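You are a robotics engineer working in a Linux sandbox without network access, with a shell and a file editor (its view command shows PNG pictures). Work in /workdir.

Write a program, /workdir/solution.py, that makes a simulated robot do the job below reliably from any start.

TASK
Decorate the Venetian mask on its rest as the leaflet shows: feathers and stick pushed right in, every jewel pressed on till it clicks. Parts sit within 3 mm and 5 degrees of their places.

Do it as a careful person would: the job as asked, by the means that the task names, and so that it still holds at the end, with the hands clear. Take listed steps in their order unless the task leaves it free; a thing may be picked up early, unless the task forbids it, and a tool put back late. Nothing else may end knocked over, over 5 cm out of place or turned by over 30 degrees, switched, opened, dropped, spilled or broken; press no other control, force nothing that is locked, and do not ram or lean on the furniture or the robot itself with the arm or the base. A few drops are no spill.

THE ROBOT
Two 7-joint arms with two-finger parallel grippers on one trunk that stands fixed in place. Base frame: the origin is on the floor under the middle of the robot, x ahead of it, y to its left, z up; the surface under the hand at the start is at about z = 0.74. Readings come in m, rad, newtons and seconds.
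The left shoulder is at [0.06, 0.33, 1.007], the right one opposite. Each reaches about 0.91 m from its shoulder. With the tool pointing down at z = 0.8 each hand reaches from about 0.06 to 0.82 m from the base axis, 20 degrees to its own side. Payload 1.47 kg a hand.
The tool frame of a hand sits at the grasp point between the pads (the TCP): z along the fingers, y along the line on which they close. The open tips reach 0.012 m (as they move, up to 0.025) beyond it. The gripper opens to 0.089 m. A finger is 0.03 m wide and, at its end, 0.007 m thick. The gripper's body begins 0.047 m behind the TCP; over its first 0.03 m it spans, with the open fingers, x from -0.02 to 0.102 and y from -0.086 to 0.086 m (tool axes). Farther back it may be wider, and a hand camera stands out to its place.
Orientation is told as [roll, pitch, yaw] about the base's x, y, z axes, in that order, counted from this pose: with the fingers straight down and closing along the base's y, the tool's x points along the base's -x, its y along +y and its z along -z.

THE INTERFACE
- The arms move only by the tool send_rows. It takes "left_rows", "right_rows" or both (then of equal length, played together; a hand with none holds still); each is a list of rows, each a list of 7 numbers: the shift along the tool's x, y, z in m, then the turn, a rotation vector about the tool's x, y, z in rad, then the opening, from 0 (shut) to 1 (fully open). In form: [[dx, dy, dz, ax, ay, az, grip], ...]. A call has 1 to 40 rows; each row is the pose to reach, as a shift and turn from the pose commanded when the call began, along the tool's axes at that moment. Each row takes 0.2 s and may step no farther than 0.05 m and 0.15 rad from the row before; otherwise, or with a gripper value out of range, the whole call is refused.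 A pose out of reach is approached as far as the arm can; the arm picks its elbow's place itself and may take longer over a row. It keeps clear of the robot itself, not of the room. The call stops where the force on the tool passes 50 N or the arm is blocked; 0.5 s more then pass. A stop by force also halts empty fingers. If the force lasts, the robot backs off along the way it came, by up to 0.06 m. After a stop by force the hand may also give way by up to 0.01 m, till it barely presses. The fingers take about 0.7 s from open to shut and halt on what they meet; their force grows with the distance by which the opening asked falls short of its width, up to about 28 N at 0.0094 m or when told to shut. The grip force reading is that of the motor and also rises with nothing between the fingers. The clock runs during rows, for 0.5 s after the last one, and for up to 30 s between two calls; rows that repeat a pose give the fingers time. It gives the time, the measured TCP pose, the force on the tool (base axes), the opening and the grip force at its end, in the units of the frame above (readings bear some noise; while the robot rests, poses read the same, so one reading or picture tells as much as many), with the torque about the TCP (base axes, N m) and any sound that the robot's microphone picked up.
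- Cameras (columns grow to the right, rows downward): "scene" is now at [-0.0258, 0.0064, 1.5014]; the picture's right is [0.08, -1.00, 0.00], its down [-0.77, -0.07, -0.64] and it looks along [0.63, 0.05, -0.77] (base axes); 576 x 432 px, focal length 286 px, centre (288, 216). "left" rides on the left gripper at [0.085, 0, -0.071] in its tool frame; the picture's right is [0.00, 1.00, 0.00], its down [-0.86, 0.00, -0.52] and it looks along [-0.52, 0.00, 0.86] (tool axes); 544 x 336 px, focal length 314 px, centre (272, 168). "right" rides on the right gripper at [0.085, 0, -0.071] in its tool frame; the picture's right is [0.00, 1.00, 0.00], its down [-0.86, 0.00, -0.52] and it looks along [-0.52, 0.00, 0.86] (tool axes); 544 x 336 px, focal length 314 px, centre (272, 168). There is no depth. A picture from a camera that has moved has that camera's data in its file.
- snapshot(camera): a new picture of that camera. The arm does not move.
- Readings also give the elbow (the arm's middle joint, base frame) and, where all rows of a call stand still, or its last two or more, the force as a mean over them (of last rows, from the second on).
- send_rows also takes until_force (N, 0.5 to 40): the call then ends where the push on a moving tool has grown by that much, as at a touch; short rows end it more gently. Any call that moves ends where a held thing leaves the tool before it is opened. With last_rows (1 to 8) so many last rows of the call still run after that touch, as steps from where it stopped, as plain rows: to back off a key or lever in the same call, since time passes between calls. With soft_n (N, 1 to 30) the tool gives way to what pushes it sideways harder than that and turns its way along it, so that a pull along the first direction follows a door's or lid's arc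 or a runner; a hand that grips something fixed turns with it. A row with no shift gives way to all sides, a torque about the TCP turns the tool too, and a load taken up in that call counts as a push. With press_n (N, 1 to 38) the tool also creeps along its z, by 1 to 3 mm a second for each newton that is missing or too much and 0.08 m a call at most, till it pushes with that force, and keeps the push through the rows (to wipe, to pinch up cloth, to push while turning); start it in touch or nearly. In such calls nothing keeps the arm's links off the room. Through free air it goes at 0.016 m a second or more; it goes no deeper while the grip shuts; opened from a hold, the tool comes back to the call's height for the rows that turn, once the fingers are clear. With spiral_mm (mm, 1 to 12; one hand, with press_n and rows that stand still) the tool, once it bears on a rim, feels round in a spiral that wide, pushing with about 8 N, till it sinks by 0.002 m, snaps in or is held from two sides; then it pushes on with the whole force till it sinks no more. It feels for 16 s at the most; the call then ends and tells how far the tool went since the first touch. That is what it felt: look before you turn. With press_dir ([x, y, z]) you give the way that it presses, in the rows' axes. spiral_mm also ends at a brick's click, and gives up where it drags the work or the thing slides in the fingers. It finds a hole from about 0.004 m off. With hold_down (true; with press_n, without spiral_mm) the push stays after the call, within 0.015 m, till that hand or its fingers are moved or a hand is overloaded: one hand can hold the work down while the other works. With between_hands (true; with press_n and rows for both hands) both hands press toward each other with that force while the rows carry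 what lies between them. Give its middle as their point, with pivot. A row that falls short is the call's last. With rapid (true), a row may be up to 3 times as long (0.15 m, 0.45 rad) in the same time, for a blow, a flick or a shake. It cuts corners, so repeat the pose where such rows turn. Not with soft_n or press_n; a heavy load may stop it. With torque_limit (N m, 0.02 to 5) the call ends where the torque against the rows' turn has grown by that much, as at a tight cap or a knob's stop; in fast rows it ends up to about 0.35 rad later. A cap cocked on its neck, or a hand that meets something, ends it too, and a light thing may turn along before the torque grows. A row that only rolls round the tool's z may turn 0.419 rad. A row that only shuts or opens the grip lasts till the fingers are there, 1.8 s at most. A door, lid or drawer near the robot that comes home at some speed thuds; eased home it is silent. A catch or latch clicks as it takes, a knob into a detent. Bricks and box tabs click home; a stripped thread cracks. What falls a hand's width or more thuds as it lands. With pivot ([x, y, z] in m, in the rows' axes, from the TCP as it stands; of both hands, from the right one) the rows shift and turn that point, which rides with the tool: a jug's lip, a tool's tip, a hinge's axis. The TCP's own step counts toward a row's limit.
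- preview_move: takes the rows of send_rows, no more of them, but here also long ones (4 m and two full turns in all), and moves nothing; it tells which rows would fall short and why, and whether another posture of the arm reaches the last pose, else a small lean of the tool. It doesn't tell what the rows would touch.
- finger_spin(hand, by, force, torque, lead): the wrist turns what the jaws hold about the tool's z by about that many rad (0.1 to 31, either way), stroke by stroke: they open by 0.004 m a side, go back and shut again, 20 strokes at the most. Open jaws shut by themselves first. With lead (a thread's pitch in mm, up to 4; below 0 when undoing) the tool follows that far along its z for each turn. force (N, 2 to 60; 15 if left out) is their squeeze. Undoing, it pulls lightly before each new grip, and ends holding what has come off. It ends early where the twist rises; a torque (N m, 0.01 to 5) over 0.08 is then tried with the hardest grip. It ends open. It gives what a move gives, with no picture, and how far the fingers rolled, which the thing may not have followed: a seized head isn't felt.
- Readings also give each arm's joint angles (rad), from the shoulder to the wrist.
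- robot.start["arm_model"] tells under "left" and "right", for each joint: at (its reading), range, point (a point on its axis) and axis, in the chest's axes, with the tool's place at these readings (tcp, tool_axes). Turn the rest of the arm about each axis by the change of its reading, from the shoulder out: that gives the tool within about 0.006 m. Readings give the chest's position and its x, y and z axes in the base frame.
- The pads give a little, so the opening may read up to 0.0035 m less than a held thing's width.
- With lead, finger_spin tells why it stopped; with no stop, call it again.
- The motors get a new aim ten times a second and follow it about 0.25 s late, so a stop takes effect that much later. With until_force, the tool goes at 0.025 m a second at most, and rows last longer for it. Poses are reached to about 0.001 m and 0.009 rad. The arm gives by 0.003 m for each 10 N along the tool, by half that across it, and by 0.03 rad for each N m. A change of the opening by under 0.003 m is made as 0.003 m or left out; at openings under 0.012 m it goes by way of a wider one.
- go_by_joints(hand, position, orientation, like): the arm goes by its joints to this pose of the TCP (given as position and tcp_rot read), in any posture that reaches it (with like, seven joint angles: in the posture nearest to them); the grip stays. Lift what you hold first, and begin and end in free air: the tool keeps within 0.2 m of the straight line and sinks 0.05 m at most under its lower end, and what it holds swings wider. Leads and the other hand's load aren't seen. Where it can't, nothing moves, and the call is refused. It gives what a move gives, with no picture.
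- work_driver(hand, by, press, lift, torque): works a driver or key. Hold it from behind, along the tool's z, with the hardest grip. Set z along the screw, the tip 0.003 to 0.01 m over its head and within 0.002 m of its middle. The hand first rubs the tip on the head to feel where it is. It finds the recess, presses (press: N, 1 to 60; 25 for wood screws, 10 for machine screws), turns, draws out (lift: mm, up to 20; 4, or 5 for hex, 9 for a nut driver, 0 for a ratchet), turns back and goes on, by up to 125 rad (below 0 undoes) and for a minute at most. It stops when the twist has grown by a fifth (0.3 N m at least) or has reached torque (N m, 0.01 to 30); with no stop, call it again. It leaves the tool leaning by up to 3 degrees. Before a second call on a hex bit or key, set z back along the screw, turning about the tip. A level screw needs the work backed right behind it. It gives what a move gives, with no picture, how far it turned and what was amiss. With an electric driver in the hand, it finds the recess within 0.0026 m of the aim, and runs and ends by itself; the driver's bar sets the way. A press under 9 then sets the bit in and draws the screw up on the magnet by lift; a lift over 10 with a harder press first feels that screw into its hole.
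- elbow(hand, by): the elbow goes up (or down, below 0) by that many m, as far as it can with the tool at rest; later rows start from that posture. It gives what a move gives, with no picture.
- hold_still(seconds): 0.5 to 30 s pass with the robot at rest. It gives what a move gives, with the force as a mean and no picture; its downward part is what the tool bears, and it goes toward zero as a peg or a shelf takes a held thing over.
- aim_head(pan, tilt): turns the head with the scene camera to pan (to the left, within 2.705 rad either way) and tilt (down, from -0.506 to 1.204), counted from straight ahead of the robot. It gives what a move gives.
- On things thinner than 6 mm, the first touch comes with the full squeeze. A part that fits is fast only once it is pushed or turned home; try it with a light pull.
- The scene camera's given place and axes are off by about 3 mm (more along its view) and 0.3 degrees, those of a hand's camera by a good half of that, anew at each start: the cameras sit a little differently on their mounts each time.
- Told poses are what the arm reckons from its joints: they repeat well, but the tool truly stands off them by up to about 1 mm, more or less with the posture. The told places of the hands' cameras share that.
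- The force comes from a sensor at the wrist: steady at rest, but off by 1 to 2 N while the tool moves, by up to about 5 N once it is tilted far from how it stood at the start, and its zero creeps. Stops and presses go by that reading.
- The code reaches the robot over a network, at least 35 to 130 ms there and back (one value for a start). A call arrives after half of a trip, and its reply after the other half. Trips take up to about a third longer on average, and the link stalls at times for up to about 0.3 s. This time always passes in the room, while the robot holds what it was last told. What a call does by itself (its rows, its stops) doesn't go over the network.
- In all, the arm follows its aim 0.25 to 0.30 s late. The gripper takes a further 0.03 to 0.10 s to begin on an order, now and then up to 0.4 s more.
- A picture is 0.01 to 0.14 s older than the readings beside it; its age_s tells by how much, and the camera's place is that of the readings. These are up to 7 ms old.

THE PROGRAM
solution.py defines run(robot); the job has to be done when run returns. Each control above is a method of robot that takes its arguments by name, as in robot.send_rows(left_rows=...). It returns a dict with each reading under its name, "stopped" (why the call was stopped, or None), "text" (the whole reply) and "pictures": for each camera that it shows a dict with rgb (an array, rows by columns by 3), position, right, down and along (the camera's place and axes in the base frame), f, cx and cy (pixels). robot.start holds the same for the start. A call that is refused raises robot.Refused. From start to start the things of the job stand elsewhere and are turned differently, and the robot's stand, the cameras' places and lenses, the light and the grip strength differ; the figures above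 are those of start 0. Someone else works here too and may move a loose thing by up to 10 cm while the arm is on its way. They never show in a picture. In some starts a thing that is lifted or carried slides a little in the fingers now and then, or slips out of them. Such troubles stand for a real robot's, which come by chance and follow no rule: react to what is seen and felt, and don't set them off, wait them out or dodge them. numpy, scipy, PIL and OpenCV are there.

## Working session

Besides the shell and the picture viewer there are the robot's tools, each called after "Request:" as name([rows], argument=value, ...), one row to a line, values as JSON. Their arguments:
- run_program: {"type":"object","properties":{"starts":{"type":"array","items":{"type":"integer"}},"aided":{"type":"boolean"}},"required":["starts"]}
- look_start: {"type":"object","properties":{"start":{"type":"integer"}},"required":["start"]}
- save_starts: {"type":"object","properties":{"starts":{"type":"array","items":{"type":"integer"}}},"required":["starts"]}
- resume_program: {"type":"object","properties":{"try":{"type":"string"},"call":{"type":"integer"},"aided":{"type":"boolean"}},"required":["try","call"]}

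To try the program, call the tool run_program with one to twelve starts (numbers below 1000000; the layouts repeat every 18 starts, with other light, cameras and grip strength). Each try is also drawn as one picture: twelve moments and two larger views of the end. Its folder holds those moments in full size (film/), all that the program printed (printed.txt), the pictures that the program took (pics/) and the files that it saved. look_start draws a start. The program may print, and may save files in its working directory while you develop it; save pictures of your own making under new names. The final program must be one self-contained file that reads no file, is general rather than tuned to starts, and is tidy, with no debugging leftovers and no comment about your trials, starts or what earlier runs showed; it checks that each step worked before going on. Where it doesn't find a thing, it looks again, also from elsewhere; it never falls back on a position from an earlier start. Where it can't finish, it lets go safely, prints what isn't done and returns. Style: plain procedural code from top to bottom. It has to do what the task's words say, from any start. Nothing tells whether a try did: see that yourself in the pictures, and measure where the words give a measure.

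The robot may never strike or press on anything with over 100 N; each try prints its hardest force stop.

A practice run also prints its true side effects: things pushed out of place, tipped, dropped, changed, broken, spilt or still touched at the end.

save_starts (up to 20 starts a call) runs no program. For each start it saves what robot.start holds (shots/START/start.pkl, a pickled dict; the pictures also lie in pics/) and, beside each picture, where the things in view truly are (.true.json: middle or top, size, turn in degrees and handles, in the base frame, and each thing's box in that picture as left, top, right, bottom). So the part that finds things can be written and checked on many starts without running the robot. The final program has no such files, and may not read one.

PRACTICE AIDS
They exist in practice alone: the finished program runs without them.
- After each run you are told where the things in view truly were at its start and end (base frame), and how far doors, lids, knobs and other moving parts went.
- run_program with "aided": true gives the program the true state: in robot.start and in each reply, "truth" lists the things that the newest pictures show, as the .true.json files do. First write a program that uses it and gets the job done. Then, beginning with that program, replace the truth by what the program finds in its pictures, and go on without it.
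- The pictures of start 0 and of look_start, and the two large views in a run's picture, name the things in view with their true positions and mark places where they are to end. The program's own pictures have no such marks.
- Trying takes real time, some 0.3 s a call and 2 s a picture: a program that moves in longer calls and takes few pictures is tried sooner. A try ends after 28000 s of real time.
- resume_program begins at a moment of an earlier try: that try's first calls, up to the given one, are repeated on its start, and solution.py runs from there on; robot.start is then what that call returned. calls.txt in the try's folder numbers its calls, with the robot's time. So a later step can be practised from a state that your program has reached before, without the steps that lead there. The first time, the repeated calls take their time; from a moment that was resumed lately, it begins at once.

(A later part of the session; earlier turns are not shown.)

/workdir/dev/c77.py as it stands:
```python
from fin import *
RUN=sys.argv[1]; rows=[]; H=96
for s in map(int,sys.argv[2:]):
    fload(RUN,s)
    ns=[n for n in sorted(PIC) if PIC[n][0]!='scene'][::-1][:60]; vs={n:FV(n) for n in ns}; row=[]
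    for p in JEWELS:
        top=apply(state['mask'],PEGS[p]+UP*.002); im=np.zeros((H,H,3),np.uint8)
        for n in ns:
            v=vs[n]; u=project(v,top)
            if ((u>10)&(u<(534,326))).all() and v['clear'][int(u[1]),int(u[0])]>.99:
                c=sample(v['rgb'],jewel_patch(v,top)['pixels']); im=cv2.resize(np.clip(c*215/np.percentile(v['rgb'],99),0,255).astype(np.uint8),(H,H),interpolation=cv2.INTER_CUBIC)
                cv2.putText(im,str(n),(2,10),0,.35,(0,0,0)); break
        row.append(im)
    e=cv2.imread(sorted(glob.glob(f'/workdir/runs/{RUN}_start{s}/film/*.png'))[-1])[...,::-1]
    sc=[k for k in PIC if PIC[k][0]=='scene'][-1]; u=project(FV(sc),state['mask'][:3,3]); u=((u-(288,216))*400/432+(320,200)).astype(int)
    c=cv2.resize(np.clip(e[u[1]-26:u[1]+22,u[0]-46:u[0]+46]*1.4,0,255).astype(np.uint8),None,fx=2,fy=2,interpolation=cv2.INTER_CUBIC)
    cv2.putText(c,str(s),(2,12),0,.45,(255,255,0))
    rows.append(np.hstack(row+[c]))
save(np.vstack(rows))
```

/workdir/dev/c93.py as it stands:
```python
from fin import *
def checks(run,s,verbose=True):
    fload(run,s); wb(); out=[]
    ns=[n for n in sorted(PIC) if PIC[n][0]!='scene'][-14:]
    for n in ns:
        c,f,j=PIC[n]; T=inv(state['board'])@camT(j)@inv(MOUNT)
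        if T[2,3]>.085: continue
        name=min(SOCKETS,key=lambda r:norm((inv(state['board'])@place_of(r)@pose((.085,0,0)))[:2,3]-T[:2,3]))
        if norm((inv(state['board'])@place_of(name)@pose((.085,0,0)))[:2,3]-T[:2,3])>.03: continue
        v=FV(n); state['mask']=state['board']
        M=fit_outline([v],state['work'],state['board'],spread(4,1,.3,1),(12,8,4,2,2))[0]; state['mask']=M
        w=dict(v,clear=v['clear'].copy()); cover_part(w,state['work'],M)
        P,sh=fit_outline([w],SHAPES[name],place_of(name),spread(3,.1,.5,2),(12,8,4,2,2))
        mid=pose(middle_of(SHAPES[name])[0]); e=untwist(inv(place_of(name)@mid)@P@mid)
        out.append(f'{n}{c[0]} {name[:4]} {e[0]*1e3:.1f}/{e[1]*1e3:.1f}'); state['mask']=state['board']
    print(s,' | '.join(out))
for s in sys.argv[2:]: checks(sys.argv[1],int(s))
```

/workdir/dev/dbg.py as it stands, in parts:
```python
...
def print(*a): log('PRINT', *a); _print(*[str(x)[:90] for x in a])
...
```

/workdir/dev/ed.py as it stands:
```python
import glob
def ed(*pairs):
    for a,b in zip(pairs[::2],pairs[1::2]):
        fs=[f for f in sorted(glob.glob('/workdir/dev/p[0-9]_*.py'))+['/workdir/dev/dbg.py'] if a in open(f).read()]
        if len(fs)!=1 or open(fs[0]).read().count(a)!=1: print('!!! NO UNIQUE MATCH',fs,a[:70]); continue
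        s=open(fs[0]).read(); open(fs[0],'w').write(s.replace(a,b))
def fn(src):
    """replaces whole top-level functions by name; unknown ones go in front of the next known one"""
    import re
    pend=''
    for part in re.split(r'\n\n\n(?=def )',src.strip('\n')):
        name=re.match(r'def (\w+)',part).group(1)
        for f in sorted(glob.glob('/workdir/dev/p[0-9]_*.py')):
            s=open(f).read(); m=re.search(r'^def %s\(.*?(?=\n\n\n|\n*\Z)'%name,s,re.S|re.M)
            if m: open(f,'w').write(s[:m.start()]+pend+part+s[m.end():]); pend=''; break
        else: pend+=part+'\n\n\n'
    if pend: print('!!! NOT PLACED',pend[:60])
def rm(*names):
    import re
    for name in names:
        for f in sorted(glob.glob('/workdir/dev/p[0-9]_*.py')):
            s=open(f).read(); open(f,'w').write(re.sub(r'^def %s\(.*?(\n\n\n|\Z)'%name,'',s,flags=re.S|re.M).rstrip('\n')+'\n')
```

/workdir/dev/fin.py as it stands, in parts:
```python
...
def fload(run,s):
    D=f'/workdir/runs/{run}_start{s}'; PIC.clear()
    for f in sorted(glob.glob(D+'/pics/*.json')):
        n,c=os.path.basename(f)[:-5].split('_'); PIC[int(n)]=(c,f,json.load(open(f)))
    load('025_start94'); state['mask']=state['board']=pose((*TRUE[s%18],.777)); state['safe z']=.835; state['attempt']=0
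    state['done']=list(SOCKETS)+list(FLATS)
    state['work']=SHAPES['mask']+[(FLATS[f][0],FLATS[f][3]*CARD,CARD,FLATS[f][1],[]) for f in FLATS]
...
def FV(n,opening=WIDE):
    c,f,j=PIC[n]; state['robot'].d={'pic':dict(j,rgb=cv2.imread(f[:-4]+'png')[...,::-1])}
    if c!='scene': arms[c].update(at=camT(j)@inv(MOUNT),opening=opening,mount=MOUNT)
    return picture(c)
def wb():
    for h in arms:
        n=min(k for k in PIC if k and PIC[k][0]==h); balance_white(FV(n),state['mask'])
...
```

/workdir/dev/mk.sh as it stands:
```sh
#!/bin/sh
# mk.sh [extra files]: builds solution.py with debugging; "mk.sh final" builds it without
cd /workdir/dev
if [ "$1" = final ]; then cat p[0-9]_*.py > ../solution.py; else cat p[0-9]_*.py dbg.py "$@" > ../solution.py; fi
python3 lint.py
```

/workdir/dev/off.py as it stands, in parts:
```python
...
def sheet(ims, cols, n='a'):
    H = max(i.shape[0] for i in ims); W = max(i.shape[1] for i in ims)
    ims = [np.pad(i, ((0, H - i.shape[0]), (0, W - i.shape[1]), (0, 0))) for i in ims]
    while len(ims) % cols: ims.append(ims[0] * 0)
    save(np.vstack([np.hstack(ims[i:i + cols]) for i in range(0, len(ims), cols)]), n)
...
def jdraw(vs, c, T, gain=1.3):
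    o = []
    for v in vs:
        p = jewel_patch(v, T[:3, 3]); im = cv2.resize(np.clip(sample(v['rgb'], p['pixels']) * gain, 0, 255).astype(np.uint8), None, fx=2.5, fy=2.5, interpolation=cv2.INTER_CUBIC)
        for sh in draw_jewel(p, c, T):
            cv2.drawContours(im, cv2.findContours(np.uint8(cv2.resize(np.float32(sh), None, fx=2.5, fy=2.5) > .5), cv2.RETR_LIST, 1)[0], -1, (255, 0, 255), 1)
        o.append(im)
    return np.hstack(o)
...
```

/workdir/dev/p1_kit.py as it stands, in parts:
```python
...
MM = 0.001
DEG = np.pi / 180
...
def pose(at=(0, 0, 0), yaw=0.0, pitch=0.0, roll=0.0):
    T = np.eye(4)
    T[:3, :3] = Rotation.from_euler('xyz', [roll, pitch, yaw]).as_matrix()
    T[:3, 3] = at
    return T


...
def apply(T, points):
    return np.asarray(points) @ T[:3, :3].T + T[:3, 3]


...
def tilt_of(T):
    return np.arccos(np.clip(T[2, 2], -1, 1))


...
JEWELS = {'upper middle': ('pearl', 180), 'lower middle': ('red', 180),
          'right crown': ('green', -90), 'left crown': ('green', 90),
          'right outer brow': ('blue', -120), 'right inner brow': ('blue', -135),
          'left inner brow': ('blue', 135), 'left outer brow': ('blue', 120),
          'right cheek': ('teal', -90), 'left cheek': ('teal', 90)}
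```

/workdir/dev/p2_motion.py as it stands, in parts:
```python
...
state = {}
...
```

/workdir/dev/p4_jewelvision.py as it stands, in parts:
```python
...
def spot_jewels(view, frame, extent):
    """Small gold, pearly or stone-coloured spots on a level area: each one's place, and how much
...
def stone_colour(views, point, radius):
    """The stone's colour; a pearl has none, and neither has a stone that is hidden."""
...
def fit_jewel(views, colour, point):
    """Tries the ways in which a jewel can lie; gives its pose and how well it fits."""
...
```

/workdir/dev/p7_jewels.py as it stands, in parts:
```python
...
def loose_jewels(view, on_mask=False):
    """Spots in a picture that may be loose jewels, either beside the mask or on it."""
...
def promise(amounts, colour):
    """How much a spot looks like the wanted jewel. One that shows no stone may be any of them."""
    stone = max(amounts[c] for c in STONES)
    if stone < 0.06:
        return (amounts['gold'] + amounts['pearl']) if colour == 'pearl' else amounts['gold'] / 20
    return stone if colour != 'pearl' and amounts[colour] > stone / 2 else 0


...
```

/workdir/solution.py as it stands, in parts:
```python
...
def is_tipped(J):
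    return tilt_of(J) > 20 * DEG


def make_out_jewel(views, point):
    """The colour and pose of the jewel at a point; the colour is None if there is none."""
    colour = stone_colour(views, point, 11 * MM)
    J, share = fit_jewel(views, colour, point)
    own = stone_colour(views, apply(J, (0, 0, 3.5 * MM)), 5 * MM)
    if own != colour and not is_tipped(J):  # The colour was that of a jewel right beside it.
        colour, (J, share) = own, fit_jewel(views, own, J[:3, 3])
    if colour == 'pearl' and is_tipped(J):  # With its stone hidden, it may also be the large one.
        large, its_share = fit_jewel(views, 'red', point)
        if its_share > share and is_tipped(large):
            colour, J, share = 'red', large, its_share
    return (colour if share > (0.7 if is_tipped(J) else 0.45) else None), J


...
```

View /workdir/pics/a.png

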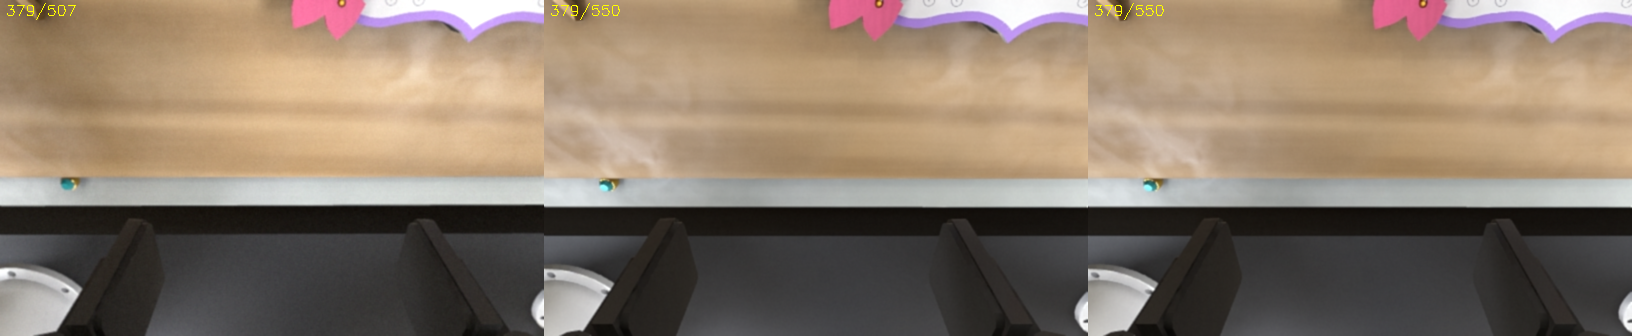

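```bash
cd /workdir/dev; python3 - <<'E'
from fin import *
fload('052',379); wb(); state['done']+=list(JEWELS)[:9]
ims=[]
for n in (507,511,550):
    v=FV(n); print(n,[((apply(inv(state['board']),p)*1e3).round(),round(float(promise(a,'teal')),2)) for p,a in loose_jewels(v)])
pt=max(loose_jewels(FV(507)),key=lambda s:promise(s[1],'teal'))[0]
for pair in ((503,505),(555,557)):
    vs=[FV(n) for n in pair]
    near=[s for s,_ in spot_jewels(vs[0],pose(pt),(15*MM,15*MM))]
    print(pair,[(apply(inv(state['board']),s)*1e3).round() for s in near])
    for g in near[:1]+[pt]:
        c=stone_colour(vs,g,11*MM); J,sh=fit_jewel(vs,c,g); print('  ',c,round(float(sh),2),round(tilt_of(J)/DEG),(apply(inv(state['board']),J[:3,3])*1e3).round(1))
    ims.append(jdraw(vs,c,J,1.1))
sheet([cv2.resize(i,None,fx=2,fy=2) for i in ims],2)
E
```

```text
507 [(array([-202.,  302.,  -31.]), 0.41)]
511 [(array([-200.,  301.,  -31.]), 0.38)]
550 [(array([-201.,  306.,  -31.]), 0.36)]
(503, 505) [array([-199.,  300.,  -31.])]
   teal 0.4 0 [-198.9  301.4  -30.4]
   teal 0.4 0 [-198.9  301.4  -30.4]
(555, 557) [array([-199.,  302.,  -31.])]
   teal 0.46 0 [-198.9  301.3  -30.2]
   teal 0.47 0 [-198.9  301.3  -30.2]
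```

View /workdir/pics/a.png

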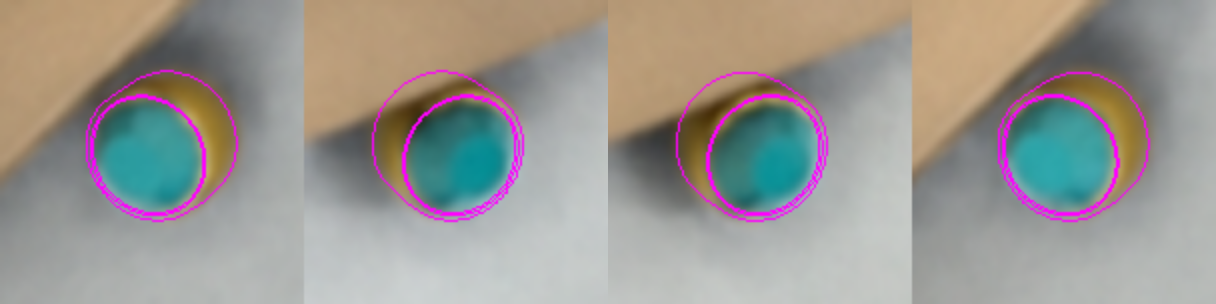

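```bash
cd /workdir/dev; cat > e27.py <<'E'
from ed import *
ed("""    return (colour if share > (0.7 if is_tipped(J) else 0.45) else None), J
""","""    # The board's edge may hide the collar, so after a search in vain a coloured stone needs less.
    least = 0.7 if is_tipped(J) else 0.45 - 0.06 * state['searches'] * (colour != 'pearl')
    return (colour if share > least else None), J
""")
E
python3 e27.py; ./mk.sh final; awk 'length>100' p*.py; diff final_052.py ../solution.py; python3 - <<'E'
from fin import *
fload('052',379); wb(); state['done']+=list(JEWELS)[:9]
pt=max(loose_jewels(FV(507)),key=lambda s:promise(s[1],'teal'))[0]
for k in (0,1):
    state['searches']=k; print(k, make_out_jewel([FV(503),FV(505)],pt)[0])
E
cp ../solution.py final_053.py
```

```text
1819 lines
873c873,875
<     return (colour if share > (0.7 if is_tipped(J) else 0.45) else None), J
---
>     # The board's edge may hide the collar, so after a search in vain a coloured stone needs less.
>     least = 0.7 if is_tipped(J) else 0.45 - 0.06 * state['searches'] * (colour != 'pearl')
>     return (colour if share > least else None), J
0 None
1 teal
```

Request:
run_program(starts=[390,391,392,393,394,395,396,397,398,399,400,401])

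```text
start 390: the program ran to its end; ended at 1034 s after 581 calls; force stops 0; side effects: none; picture: runs/053_start390/film.png
truly, at the start (base frame, m): lilac crown middle [0.613, 0.31, 0.761], turned -90.0 degrees; pink petal middle [0.616, 0.178, 0.761], turned -90.0 degrees; left yellow brow middle [0.494, 0.315, 0.761], turned -90.0 degrees; left pink frill middle [0.516, 0.185, 0.761], turned -90.0 degrees; right yellow brow middle [0.478, -0.355, 0.761], turned -90.0 degrees; right pink frill middle [0.476, -0.225, 0.761], turned -90.0 degrees; purple feather middle [0.656, -0.298, 0.765], turned -180.0 degrees; orange feather middle [0.602, -0.355, 0.765], turned -180.0 degrees; teal feather middle [0.548, -0.298, 0.765], turned -180.0 degrees; gold stick middle [0.383, -0.331, 0.765], turned -180.0 degrees; red jewel middle [0.391, 0.003, 0.758], turned 121.0 degrees; green jewel middle [0.391, 0.09, 0.757], turned -14.0 degrees; blue jewel middle [0.413, 0.132, 0.757], turned -90.0 degrees; blue jewel middle [0.407, 0.164, 0.757], turned -57.0 degrees; blue jewel middle [0.367, 0.161, 0.757], turned -52.0 degrees; teal jewel middle [0.415, 0.266, 0.757], turned 124.0 degrees
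truly, at the end (base frame, m): lilac crown middle [0.57, -0.019, 0.779], turned -90.0 degrees; pink petal middle [0.555, -0.019, 0.783], turned -89.0 degrees; left yellow brow middle [0.531, 0.049, 0.779], turned -90.0 degrees; left pink frill middle [0.486, 0.081, 0.779], turned -90.0 degrees; right yellow brow middle [0.531, -0.086, 0.779], turned -91.0 degrees; right pink frill middle [0.486, -0.118, 0.779], turned -90.0 degrees; purple feather middle [0.628, 0.059, 0.763], turned -56.0 degrees; orange feather middle [0.652, -0.019, 0.763], turned -90.0 degrees; teal feather middle [0.628, -0.098, 0.763], turned -125.0 degrees; gold stick middle [0.424, -0.152, 0.762], turned 122.0 degrees; red tape gun middle [0.537, -0.786, 0.769], turned 10.0 degrees; folded teal t-shirt middle [0.663, -0.554, 0.771], turned -89.0 degrees
The mask is decorated.

start 391: the program ran to its end; ended at 1045 s after 553 calls; force stops 1, the hardest at 50 N; side effects: none; picture: runs/053_start391/film.png
truly, at the start (base frame, m): lilac crown middle [0.563, 0.41, 0.761], turned -90.0 degrees; pink petal middle [0.566, 0.278, 0.761], turned -90.0 degrees; left yellow brow middle [0.444, 0.415, 0.761], turned -90.0 degrees; left pink frill middle [0.466, 0.285, 0.761], turned -90.0 degrees; right yellow brow middle [0.428, -0.255, 0.761], turned -90.0 degrees; right pink frill middle [0.426, -0.125, 0.761], turned -90.0 degrees; purple feather middle [0.606, -0.198, 0.765], turned -180.0 degrees; orange feather middle [0.552, -0.255, 0.765], turned -180.0 degrees; teal feather middle [0.498, -0.198, 0.765], turned -180.0 degrees; gold stick middle [0.333, -0.231, 0.765], turned -180.0 degrees; red jewel middle [0.363, 0.142, 0.758], turned -90.0 degrees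; green jewel middle [0.363, 0.187, 0.757], turned -90.0 degrees; blue jewel middle [0.363, 0.232, 0.757], turned -90.0 degrees; blue jewel middle [0.399, 0.295, 0.757], turned 70.0 degrees; teal jewel middle [0.375, 0.341, 0.757], turned 146.0 degrees; card mask middle [0.477, 0.08, 0.774], turned -90.0 degrees
truly, at the end (base frame, m): lilac crown middle [0.519, 0.081, 0.779], turned -90.0 degrees; pink petal middle [0.504, 0.08, 0.783], turned -90.0 degrees; left yellow brow middle [0.481, 0.148, 0.779], turned -90.0 degrees; left pink frill middle [0.436, 0.18, 0.779], turned -90.0 degrees; right yellow brow middle [0.48, 0.013, 0.779], turned -90.0 degrees; right pink frill middle [0.435, -0.02, 0.779], turned -90.0 degrees; purple feather middle [0.578, 0.158, 0.763], turned -56.0 degrees; orange feather middle [0.602, 0.081, 0.763], turned -89.0 degrees; teal feather middle [0.578, 0.003, 0.763], turned -123.0 degrees; gold stick middle [0.373, -0.053, 0.762], turned 122.0 degrees; red jewel middle [0.496, 0.08, 0.793], turned -89.0 degrees; red tape gun middle [0.487, -0.686, 0.769], turned 10.0 degrees; brown carton left bottom flap middle [0.408, -0.86, 0.748], turned to 0.0 degrees (shut 90.0, open 0.0); brown carton front bottom flap middle [0.405, -0.895, 0.742], turned to 0.0 degrees (shut 90.0, open 0.0); brown carton left wall middle [0.493, -0.86, 0.748], turned to 2.0 degrees (shut 90.0, open 0.0); folded teal t-shirt middle [0.613, -0.454, 0.771], turned -89.0 degrees
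truly, parts that move: brown carton left bottom flap turns from 90 (shut) to 0 (open) degrees: 0 at the start, 0 to 0 on the way, 0 at the end; brown carton front bottom flap turns from 90 (shut) to 0 (open) degrees: 0 at the start, 0 to 0 on the way, 0 at the end; brown carton left wall turns from 90 (shut) to 0 (open) degrees: 2 at the start, 2 to 2 on the way, 2 at the end
left cheek: stopped in row 1 (left hand): the force on the tool passed its limit at 50 N (the readings are from after the stop); the commanded pose is now the measured one
The mask is decorated.

start 392: the program ran to its end; ended at 1065 s after 583 calls; force stops 0; side effects: none; picture: runs/053_start392/film.png
truly, at the start (base frame, m): lilac crown middle [0.563, 0.41, 0.761], turned -90.0 degrees; pink petal middle [0.566, 0.278, 0.761], turned -90.0 degrees; left yellow brow middle [0.444, 0.415, 0.761], turned -90.0 degrees; left pink frill middle [0.466, 0.285, 0.761], turned -90.0 degrees; right yellow brow middle [0.428, -0.255, 0.761], turned -90.0 degrees; right pink frill middle [0.426, -0.125, 0.761], turned -90.0 degrees; purple feather middle [0.606, -0.198, 0.765], turned -180.0 degrees; orange feather middle [0.552, -0.255, 0.765], turned -180.0 degrees; teal feather middle [0.498, -0.198, 0.765], turned -180.0 degrees; gold stick middle [0.333, -0.231, 0.765], turned -180.0 degrees; red jewel middle [0.343, 0.13, 0.758], turned 126.0 degrees; green jewel middle [0.363, 0.187, 0.757], turned -90.0 degrees; green jewel middle [0.318, 0.187, 0.757], turned -90.0 degrees; blue jewel middle [0.363, 0.232, 0.757], turned -90.0 degrees; blue jewel middle [0.318, 0.232, 0.757], turned -90.0 degrees; blue jewel middle [0.377, 0.311, 0.757], turned -96.0 degrees
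truly, at the end (base frame, m): lilac crown middle [0.52, 0.081, 0.779], turned -90.0 degrees; pink petal middle [0.505, 0.081, 0.783], turned -90.0 degrees; left yellow brow middle [0.481, 0.149, 0.779], turned -90.0 degrees; left pink frill middle [0.436, 0.181, 0.779], turned -90.0 degrees; right yellow brow middle [0.481, 0.014, 0.779], turned -91.0 degrees; right pink frill middle [0.435, -0.018, 0.779], turned -91.0 degrees; purple feather middle [0.579, 0.159, 0.763], turned -56.0 degrees; orange feather middle [0.602, 0.081, 0.763], turned -90.0 degrees; teal feather middle [0.578, 0.003, 0.763], turned -124.0 degrees; gold stick middle [0.373, -0.051, 0.762], turned 122.0 degrees; red tape gun middle [0.487, -0.686, 0.769], turned 10.0 degrees; brown carton left bottom flap middle [0.408, -0.86, 0.748], turned to 0.0 degrees (shut 90.0, open 0.0); brown carton front bottom flap middle [0.405, -0.895, 0.742], turned to 0.0 degrees (shut 90.0, open 0.0); brown carton left wall middle [0.493, -0.86, 0.748], turned to 2.0 degrees (shut 90.0, open 0.0); folded teal t-shirt middle [0.613, -0.454, 0.771], turned -89.0 degrees; folded teal t-shirt middle [0.623, -0.45, 0.75], turned -91.0 degrees
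truly, parts that move: brown carton left bottom flap turns from 90 (shut) to 0 (open) degrees: 0 at the start, 0 to 0 on the way, 0 at the end; brown carton front bottom flap turns from 90 (shut) to 0 (open) degrees: 0 at the start, 0 to 0 on the way, 0 at the end; brown carton left wall turns from 90 (shut) to 0 (open) degrees: 2 at the start, 2 to 2 on the way, 2 at the end
The mask is decorated.

start 393: the program ran to its end; ended at 997 s after 544 calls; force stops 0; side effects: none; picture: runs/053_start393/film.png
truly, at the start (base frame, m): lilac crown middle [0.563, 0.31, 0.761], turned -90.0 degrees; pink petal middle [0.566, 0.178, 0.761], turned -90.0 degrees; left yellow brow middle [0.444, 0.315, 0.761], turned -90.0 degrees; left pink frill middle [0.466, 0.185, 0.761], turned -90.0 degrees; right yellow brow middle [0.428, -0.355, 0.761], turned -90.0 degrees; right pink frill middle [0.426, -0.225, 0.761], turned -90.0 degrees; purple feather middle [0.606, -0.298, 0.765], turned -180.0 degrees; orange feather middle [0.552, -0.355, 0.765], turned -180.0 degrees; teal feather middle [0.498, -0.298, 0.765], turned -180.0 degrees; gold stick middle [0.333, -0.331, 0.765], turned -180.0 degrees; red jewel middle [0.354, 0.018, 0.758], turned -63.0 degrees; green jewel middle [0.363, 0.087, 0.757], turned -90.0 degrees; teal jewel middle [0.401, 0.194, 0.757], turned 151.0 degrees; card mask middle [0.477, -0.02, 0.774], turned -90.0 degrees; mask work board middle [0.458, -0.02, 0.758], turned -90.0 degrees; mask leaflet middle [0.8, 0.056, 0.873], turned -94.0 degrees
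truly, at the end (base frame, m): lilac crown middle [0.52, -0.019, 0.779], turned -90.0 degrees; pink petal middle [0.505, -0.019, 0.783], turned -90.0 degrees; left yellow brow middle [0.48, 0.048, 0.779], turned -89.0 degrees; left pink frill middle [0.435, 0.079, 0.779], turned -88.0 degrees; right yellow brow middle [0.481, -0.087, 0.779], turned -90.0 degrees; right pink frill middle [0.436, -0.12, 0.779], turned -91.0 degrees; purple feather middle [0.578, 0.058, 0.763], turned -55.0 degrees; orange feather middle [0.602, -0.019, 0.763], turned -89.0 degrees; teal feather middle [0.579, -0.097, 0.763], turned -123.0 degrees; gold stick middle [0.374, -0.153, 0.762], turned 122.0 degrees; blue jewel middle [0.5, 0.071, 0.788], turned -149.0 degrees; red tape gun middle [0.487, -0.786, 0.769], turned 10.0 degrees; folded teal t-shirt middle [0.613, -0.554, 0.771], turned -89.0 degrees; folded teal t-shirt middle [0.623, -0.55, 0.75], turned -91.0 degrees
The mask is decorated.

start 394: the program ran to its end; ended at 1083 s after 579 calls; force stops 0; side effects: none; picture: runs/053_start394/film.png
truly, at the start (base frame, m): lilac crown middle [0.513, 0.26, 0.761], turned -90.0 degrees; pink petal middle [0.516, 0.128, 0.761], turned -90.0 degrees; left yellow brow middle [0.394, 0.265, 0.761], turned -90.0 degrees; left pink frill middle [0.416, 0.135, 0.761], turned -90.0 degrees; right yellow brow middle [0.378, -0.405, 0.761], turned -90.0 degrees; right pink frill middle [0.376, -0.275, 0.761], turned -90.0 degrees; purple feather middle [0.556, -0.348, 0.765], turned -180.0 degrees; orange feather middle [0.502, -0.405, 0.765], turned -180.0 degrees; teal feather middle [0.448, -0.348, 0.765], turned -180.0 degrees; gold stick middle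 [0.283, -0.381, 0.765], turned -180.0 degrees; red jewel middle [0.313, -0.008, 0.758], turned -90.0 degrees; card mask middle [0.427, -0.07, 0.774], turned -90.0 degrees; mask work board middle [0.408, -0.07, 0.758], turned -90.0 degrees; mask leaflet middle [0.73, -0.121, 0.873], turned -89.0 degrees; folded teal t-shirt middle [0.563, -0.604, 0.771], turned -89.0 degrees; folded teal t-shirt middle [0.573, -0.6, 0.75], turned -91.0 degrees
truly, at the end (base frame, m): lilac crown middle [0.47, -0.069, 0.779], turned -90.0 degrees; pink petal middle [0.455, -0.069, 0.783], turned -90.0 degrees; left yellow brow middle [0.431, -0.001, 0.779], turned -90.0 degrees; left pink frill middle [0.386, 0.031, 0.779], turned -89.0 degrees; right yellow brow middle [0.431, -0.137, 0.779], turned -91.0 degrees; right pink frill middle [0.386, -0.168, 0.779], turned -90.0 degrees; purple feather middle [0.529, 0.009, 0.763], turned -56.0 degrees; orange feather middle [0.553, -0.069, 0.763], turned -89.0 degrees; teal feather middle [0.529, -0.147, 0.763], turned -123.0 degrees; gold stick middle [0.324, -0.202, 0.762], turned 122.0 degrees; red jewel middle [0.446, -0.069, 0.793], turned -101.0 degrees; folded teal t-shirt middle [0.563, -0.604, 0.771], turned -89.0 degrees; red tape gun middle [0.437, -0.836, 0.769], turned 10.0 degrees; folded teal t-shirt middle [0.573, -0.6, 0.75], turned -91.0 degrees
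crown: it slipped out of the fingers
The mask is decorated.

start 395: the program ran to its end; ended at 907 s after 502 calls; force stops 0; side effects: none; picture: runs/053_start395/film.png
truly, at the start (base frame, m): lilac crown middle [0.613, 0.36, 0.761], turned -90.0 degrees; pink petal middle [0.616, 0.228, 0.761], turned -90.0 degrees; left yellow brow middle [0.494, 0.365, 0.761], turned -90.0 degrees; left pink frill middle [0.516, 0.235, 0.761], turned -90.0 degrees; right yellow brow middle [0.478, -0.305, 0.761], turned -90.0 degrees; right pink frill middle [0.476, -0.175, 0.761], turned -90.0 degrees; purple feather middle [0.656, -0.248, 0.765], turned -180.0 degrees; orange feather middle [0.602, -0.305, 0.765], turned -180.0 degrees; teal feather middle [0.548, -0.248, 0.765], turned -180.0 degrees; gold stick middle [0.383, -0.281, 0.765], turned -180.0 degrees; red jewel middle [0.413, 0.092, 0.758], turned -90.0 degrees; green jewel middle [0.4, 0.143, 0.757], turned -16.0 degrees; blue jewel middle [0.413, 0.182, 0.757], turned -90.0 degrees; blue jewel middle [0.379, 0.175, 0.757], turned 28.0 degrees; blue jewel middle [0.413, 0.227, 0.757], turned -90.0 degrees; teal jewel middle [0.411, 0.293, 0.757], turned 66.0 degrees
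truly, at the end (base frame, m): lilac crown middle [0.57, 0.031, 0.779], turned -90.0 degrees; pink petal middle [0.555, 0.031, 0.783], turned -91.0 degrees; left yellow brow middle [0.53, 0.098, 0.779], turned -91.0 degrees; left pink frill middle [0.485, 0.13, 0.779], turned -90.0 degrees; right yellow brow middle [0.53, -0.037, 0.779], turned -90.0 degrees; right pink frill middle [0.486, -0.069, 0.779], turned -89.0 degrees; purple feather middle [0.628, 0.108, 0.763], turned -57.0 degrees; orange feather middle [0.653, 0.03, 0.763], turned -90.0 degrees; teal feather middle [0.628, -0.047, 0.763], turned -124.0 degrees; gold stick middle [0.423, -0.103, 0.762], turned 122.0 degrees; red tape gun middle [0.537, -0.736, 0.769], turned 10.0 degrees; brown carton left bottom flap middle [0.458, -0.91, 0.748], turned to 0.0 degrees (shut 90.0, open 0.0); folded teal t-shirt middle [0.663, -0.504, 0.771], turned -89.0 degrees
truly, parts that move: brown carton left bottom flap turns from 90 (shut) to 0 (open) degrees: 0 at the start, 0 to 0 on the way, 0 at the end
The mask is decorated.

start 396: the program ran to its end; ended at 1132 s after 584 calls; force stops 0; side effects: none; picture: runs/053_start396/film.png
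truly, at the start (base frame, m): lilac crown middle [0.563, 0.46, 0.761], turned -90.0 degrees; pink petal middle [0.566, 0.328, 0.761], turned -90.0 degrees; left yellow brow middle [0.444, 0.465, 0.761], turned -90.0 degrees; left pink frill middle [0.466, 0.335, 0.761], turned -90.0 degrees; right yellow brow middle [0.428, -0.205, 0.761], turned -90.0 degrees; right pink frill middle [0.426, -0.075, 0.761], turned -90.0 degrees; purple feather middle [0.606, -0.148, 0.765], turned -180.0 degrees; orange feather middle [0.552, -0.205, 0.765], turned -180.0 degrees; teal feather middle [0.498, -0.148, 0.765], turned -180.0 degrees; gold stick middle [0.333, -0.181, 0.765], turned -180.0 degrees; red jewel middle [0.363, 0.192, 0.758], turned -90.0 degrees; card mask middle [0.477, 0.13, 0.774], turned -90.0 degrees; mask work board middle [0.458, 0.13, 0.758], turned -90.0 degrees
truly, at the end (base frame, m): lilac crown middle [0.52, 0.131, 0.779], turned -90.0 degrees; pink petal middle [0.505, 0.131, 0.783], turned -90.0 degrees; left yellow brow middle [0.481, 0.199, 0.779], turned -90.0 degrees; left pink frill middle [0.436, 0.231, 0.779], turned -89.0 degrees; right yellow brow middle [0.481, 0.064, 0.779], turned -90.0 degrees; right pink frill middle [0.436, 0.031, 0.779], turned -89.0 degrees; purple feather middle [0.579, 0.209, 0.763], turned -56.0 degrees; orange feather middle [0.603, 0.131, 0.763], turned -90.0 degrees; teal feather middle [0.579, 0.053, 0.763], turned -124.0 degrees; gold stick middle [0.374, -0.003, 0.762], turned 123.0 degrees; red tape gun middle [0.487, -0.636, 0.769], turned 10.0 degrees; brown carton left bottom flap middle [0.408, -0.81, 0.748], turned to 0.0 degrees (shut 90.0, open 0.0); brown carton front bottom flap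 middle [0.404, -0.845, 0.742], turned to 0.0 degrees (shut 90.0, open 0.0); brown carton left wall middle [0.493, -0.81, 0.748], turned to 2.0 degrees (shut 90.0, open 0.0); brown carton middle [0.493, -0.845, 0.742], turned -90.0 degrees; brown carton left top flap middle [0.578, -0.81, 0.748], turned to 0.0 degrees (shut 90.0, open 0.0)
truly, parts that move: brown carton left bottom flap turns from 90 (shut) to 0 (open) degrees: 0 at the start, 0 to 0 on the way, 0 at the end; brown carton left wall turns from 90 (shut) to 0 (open) degrees: 2 at the start, 2 to 2 on the way, 2 at the end; brown carton left top flap turns from 90 (shut) to 0 (open) degrees: 0 at the start, 0 to 0 on the way, 0 at the end; brown carton front bottom flap turns from 90 (shut) to 0 (open) degrees: 0 at the start, 0 to 0 on the way, 0 at the end
The mask is decorated.

start 397: the program ran to its end; ended at 1149 s after 594 calls; force stops 0; side effects: none; picture: runs/053_start397/film.png
truly, at the start (base frame, m): lilac crown middle [0.513, 0.26, 0.761], turned -90.0 degrees; pink petal middle [0.516, 0.128, 0.761], turned -90.0 degrees; left yellow brow middle [0.394, 0.265, 0.761], turned -90.0 degrees; left pink frill middle [0.416, 0.135, 0.761], turned -90.0 degrees; right yellow brow middle [0.378, -0.405, 0.761], turned -90.0 degrees; right pink frill middle [0.376, -0.275, 0.761], turned -90.0 degrees; purple feather middle [0.556, -0.348, 0.765], turned -180.0 degrees; orange feather middle [0.502, -0.405, 0.765], turned -180.0 degrees; teal feather middle [0.448, -0.348, 0.765], turned -180.0 degrees; gold stick middle [0.283, -0.381, 0.765], turned -180.0 degrees; card mask middle [0.427, -0.07, 0.774], turned -90.0 degrees; mask work board middle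 [0.408, -0.07, 0.758], turned -90.0 degrees; mask leaflet middle [0.794, 0.026, 0.873], turned -102.0 degrees
truly, at the end (base frame, m): lilac crown middle [0.469, -0.069, 0.779], turned -90.0 degrees; pink petal middle [0.454, -0.07, 0.783], turned -90.0 degrees; left yellow brow middle [0.429, -0.002, 0.779], turned -90.0 degrees; left pink frill middle [0.385, 0.03, 0.779], turned -91.0 degrees; right yellow brow middle [0.429, -0.136, 0.779], turned -90.0 degrees; right pink frill middle [0.384, -0.169, 0.779], turned -92.0 degrees; purple feather middle [0.528, 0.008, 0.763], turned -56.0 degrees; orange feather middle [0.552, -0.07, 0.763], turned -90.0 degrees; teal feather middle [0.528, -0.147, 0.763], turned -124.0 degrees; gold stick middle [0.323, -0.202, 0.762], turned 122.0 degrees; blue jewel middle [0.449, 0.021, 0.788], turned -150.0 degrees; folded teal t-shirt middle [0.563, -0.604, 0.771], turned -89.0 degrees; red tape gun middle [0.437, -0.836, 0.769], turned 10.0 degrees; folded teal t-shirt middle [0.573, -0.6, 0.75], turned -91.0 degrees
left cheek: its jewel was not found
The mask is decorated.

start 398: the program ran to its end; ended at 1169 s after 625 calls; force stops 0; side effects: none; picture: runs/053_start398/film.png
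truly, at the start (base frame, m): lilac crown middle [0.613, 0.31, 0.761], turned -90.0 degrees; pink petal middle [0.616, 0.178, 0.761], turned -90.0 degrees; left yellow brow middle [0.494, 0.315, 0.761], turned -90.0 degrees; left pink frill middle [0.516, 0.185, 0.761], turned -90.0 degrees; right yellow brow middle [0.478, -0.355, 0.761], turned -90.0 degrees; right pink frill middle [0.476, -0.225, 0.761], turned -90.0 degrees; purple feather middle [0.656, -0.298, 0.765], turned -180.0 degrees; orange feather middle [0.602, -0.355, 0.765], turned -180.0 degrees; teal feather middle [0.548, -0.298, 0.765], turned -180.0 degrees; gold stick middle [0.383, -0.331, 0.765], turned -180.0 degrees; red jewel middle [0.413, 0.042, 0.758], turned -90.0 degrees; white pearl stud middle [0.344, 0.245, 0.758], turned 41.0 degrees; green jewel middle [0.39, 0.091, 0.757], turned 25.0 degrees; blue jewel middle [0.413, 0.132, 0.757], turned -90.0 degrees; blue jewel middle [0.368, 0.132, 0.757], turned -90.0 degrees; blue jewel middle [0.392, 0.19, 0.757], turned -90.0 degrees
truly, at the end (base frame, m): lilac crown middle [0.57, -0.019, 0.779], turned -90.0 degrees; pink petal middle [0.555, -0.019, 0.783], turned -89.0 degrees; left yellow brow middle [0.531, 0.049, 0.779], turned -90.0 degrees; left pink frill middle [0.485, 0.081, 0.779], turned -89.0 degrees; right yellow brow middle [0.53, -0.087, 0.779], turned -90.0 degrees; right pink frill middle [0.485, -0.119, 0.779], turned -91.0 degrees; purple feather middle [0.628, 0.059, 0.763], turned -56.0 degrees; orange feather middle [0.652, -0.019, 0.763], turned -90.0 degrees; teal feather middle [0.628, -0.097, 0.763], turned -124.0 degrees; gold stick middle [0.422, -0.152, 0.762], turned 121.0 degrees; blue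 jewel middle [0.55, 0.072, 0.788], turned 161.0 degrees; red tape gun middle [0.537, -0.786, 0.769], turned 10.0 degrees; folded teal t-shirt middle [0.663, -0.554, 0.771], turned -89.0 degrees
crown: it slipped out of the fingers
crown: the grip missed
crown: it had to be laid straight first
The mask is decorated.

start 399: the program ran to its end; ended at 1006 s after 542 calls; force stops 0; side effects: none; picture: runs/053_start399/film.png
truly, at the start (base frame, m): lilac crown middle [0.613, 0.26, 0.761], turned -90.0 degrees; pink petal middle [0.616, 0.128, 0.761], turned -90.0 degrees; left yellow brow middle [0.494, 0.265, 0.761], turned -90.0 degrees; left pink frill middle [0.516, 0.135, 0.761], turned -90.0 degrees; right yellow brow middle [0.478, -0.405, 0.761], turned -90.0 degrees; right pink frill middle [0.476, -0.275, 0.761], turned -90.0 degrees; purple feather middle [0.656, -0.348, 0.765], turned -180.0 degrees; orange feather middle [0.602, -0.405, 0.765], turned -180.0 degrees; teal feather middle [0.548, -0.348, 0.765], turned -180.0 degrees; gold stick middle [0.383, -0.381, 0.765], turned -180.0 degrees; red jewel middle [0.413, -0.008, 0.758], turned -90.0 degrees; white pearl stud middle [0.369, -0.281, 0.758], turned -122.0 degrees; green jewel middle [0.413, 0.037, 0.757], turned -90.0 degrees; blue jewel middle [0.413, 0.082, 0.757], turned -90.0 degrees; blue jewel middle [0.413, 0.127, 0.757], turned -90.0 degrees; blue jewel middle [0.368, 0.127, 0.757], turned -90.0 degrees
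truly, at the end (base frame, m): lilac crown middle [0.569, -0.069, 0.779], turned -90.0 degrees; pink petal middle [0.554, -0.069, 0.783], turned -90.0 degrees; left yellow brow middle [0.53, -0.002, 0.779], turned -90.0 degrees; left pink frill middle [0.484, 0.03, 0.779], turned -88.0 degrees; right yellow brow middle [0.53, -0.136, 0.779], turned -90.0 degrees; right pink frill middle [0.485, -0.169, 0.779], turned -90.0 degrees; purple feather middle [0.627, 0.009, 0.763], turned -56.0 degrees; orange feather middle [0.651, -0.068, 0.763], turned -89.0 degrees; teal feather middle [0.628, -0.146, 0.763], turned -123.0 degrees; gold stick middle [0.423, -0.202, 0.762], turned 122.0 degrees; blue jewel middle [0.549, 0.022, 0.788], turned 67.0 degrees; red tape gun middle [0.537, -0.836, 0.769], turned 10.0 degrees; folded teal t-shirt middle [0.663, -0.604, 0.771], turned -89.0 degrees; folded teal t-shirt middle [0.673, -0.6, 0.75], turned -91.0 degrees
The mask is decorated.

start 400: the program ran to its end; ended at 1124 s after 624 calls; force stops 0; side effects: none; picture: runs/053_start400/film.png
truly, at the start (base frame, m): lilac crown middle [0.563, 0.41, 0.761], turned -90.0 degrees; pink petal middle [0.566, 0.278, 0.761], turned -90.0 degrees; left yellow brow middle [0.444, 0.415, 0.761], turned -90.0 degrees; left pink frill middle [0.466, 0.285, 0.761], turned -90.0 degrees; right yellow brow middle [0.428, -0.255, 0.761], turned -90.0 degrees; right pink frill middle [0.426, -0.125, 0.761], turned -90.0 degrees; purple feather middle [0.606, -0.198, 0.765], turned 180.0 degrees; orange feather middle [0.552, -0.255, 0.765], turned 180.0 degrees; teal feather middle [0.498, -0.198, 0.765], turned 180.0 degrees; gold stick middle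 [0.333, -0.231, 0.765], turned -180.0 degrees; red jewel middle [0.363, 0.142, 0.758], turned -90.0 degrees; green jewel middle [0.363, 0.187, 0.757], turned -90.0 degrees; blue jewel middle [0.353, 0.219, 0.757], turned 131.0 degrees; blue jewel middle [0.353, 0.286, 0.757], turned 77.0 degrees; teal jewel middle [0.355, 0.396, 0.757], turned -131.0 degrees; card mask middle [0.477, 0.08, 0.774], turned -90.0 degrees
truly, at the end (base frame, m): lilac crown middle [0.519, 0.08, 0.779], turned -91.0 degrees; pink petal middle [0.504, 0.08, 0.783], turned -89.0 degrees; left yellow brow middle [0.48, 0.148, 0.779], turned -90.0 degrees; left pink frill middle [0.436, 0.18, 0.779], turned -89.0 degrees; right yellow brow middle [0.48, 0.013, 0.779], turned -91.0 degrees; right pink frill middle [0.435, -0.019, 0.779], turned -92.0 degrees; purple feather middle [0.584, 0.158, 0.762], turned -59.0 degrees; orange feather middle [0.602, 0.079, 0.763], turned -91.0 degrees; teal feather middle [0.578, 0.002, 0.763], turned -124.0 degrees; gold stick middle [0.373, -0.053, 0.762], turned 122.0 degrees; red jewel middle [0.496, 0.08, 0.793], turned -91.0 degrees; red tape gun middle [0.487, -0.686, 0.769], turned 10.0 degrees; brown carton left bottom flap middle [0.408, -0.86, 0.748], turned to 0.0 degrees (shut 90.0, open 0.0); brown carton front bottom flap middle [0.404, -0.895, 0.742], turned to 0.0 degrees (shut 90.0, open 0.0); brown carton left wall middle [0.493, -0.86, 0.748], turned to 2.0 degrees (shut 90.0, open 0.0); folded teal t-shirt middle [0.613, -0.455, 0.771], turned -89.0 degrees
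truly, parts that move: brown carton left bottom flap turns from 90 (shut) to 0 (open) degrees: 0 at the start, 0 to 0 on the way, 0 at the end; brown carton front bottom flap turns from 90 (shut) to 0 (open) degrees: 0 at the start, 0 to 0 on the way, 0 at the end; brown carton left wall turns from 90 (shut) to 0 (open) degrees: 2 at the start, 2 to 2 on the way, 2 at the end
The mask is decorated.

start 401: the program ran to its end; ended at 999 s after 561 calls; force stops 0; side effects: none; picture: runs/053_start401/film.png
truly, at the start (base frame, m): lilac crown middle [0.663, 0.36, 0.761], turned -90.0 degrees; pink petal middle [0.666, 0.228, 0.761], turned -90.0 degrees; left yellow brow middle [0.544, 0.365, 0.761], turned -90.0 degrees; left pink frill middle [0.566, 0.235, 0.761], turned -90.0 degrees; right yellow brow middle [0.528, -0.305, 0.761], turned -90.0 degrees; right pink frill middle [0.526, -0.175, 0.761], turned -90.0 degrees; purple feather middle [0.706, -0.248, 0.765], turned -180.0 degrees; orange feather middle [0.652, -0.305, 0.765], turned -180.0 degrees; teal feather middle [0.598, -0.248, 0.765], turned -180.0 degrees; gold stick middle [0.433, -0.281, 0.765], turned -180.0 degrees; red jewel middle [0.463, 0.092, 0.758], turned -90.0 degrees; white pearl stud middle [0.452, 0.315, 0.758], turned 90.0 degrees; green jewel middle [0.463, 0.137, 0.757], turned -90.0 degrees; green jewel middle [0.418, 0.137, 0.757], turned -90.0 degrees; blue jewel middle [0.463, 0.182, 0.757], turned -90.0 degrees; blue jewel middle [0.369, 0.177, 0.746], turned -32.0 degrees
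truly, at the end (base frame, m): lilac crown middle [0.619, 0.031, 0.779], turned -90.0 degrees; pink petal middle [0.604, 0.031, 0.783], turned -90.0 degrees; left yellow brow middle [0.58, 0.098, 0.779], turned -90.0 degrees; left pink frill middle [0.535, 0.13, 0.779], turned -89.0 degrees; right yellow brow middle [0.58, -0.036, 0.779], turned -90.0 degrees; right pink frill middle [0.536, -0.069, 0.779], turned -89.0 degrees; purple feather middle [0.678, 0.109, 0.763], turned -56.0 degrees; orange feather middle [0.702, 0.032, 0.763], turned -89.0 degrees; teal feather middle [0.678, -0.047, 0.763], turned -124.0 degrees; gold stick middle [0.474, -0.104, 0.762], turned 123.0 degrees; red tape gun middle [0.587, -0.736, 0.769], turned 10.0 degrees
The mask is decorated.
```

```bash
cd /workdir/dev; cmp ../solution.py final_053.py && echo same; python3 c93.py 053 400; python3 c77.py 053 390 391 392 393 394 395 396 397 398 399 400 401
```

```text
same
400 636l purp 1.3/2.0 | 646l purp 0.9/-0.2 | 648l oran 1.0/0.1 | 657l oran 1.1/0.3 | 660r teal 1.0/0.5 | 669r teal 0.8/0.5 | 671r stic 3.0/2.4 | 681r stic -0.5/1.7
```

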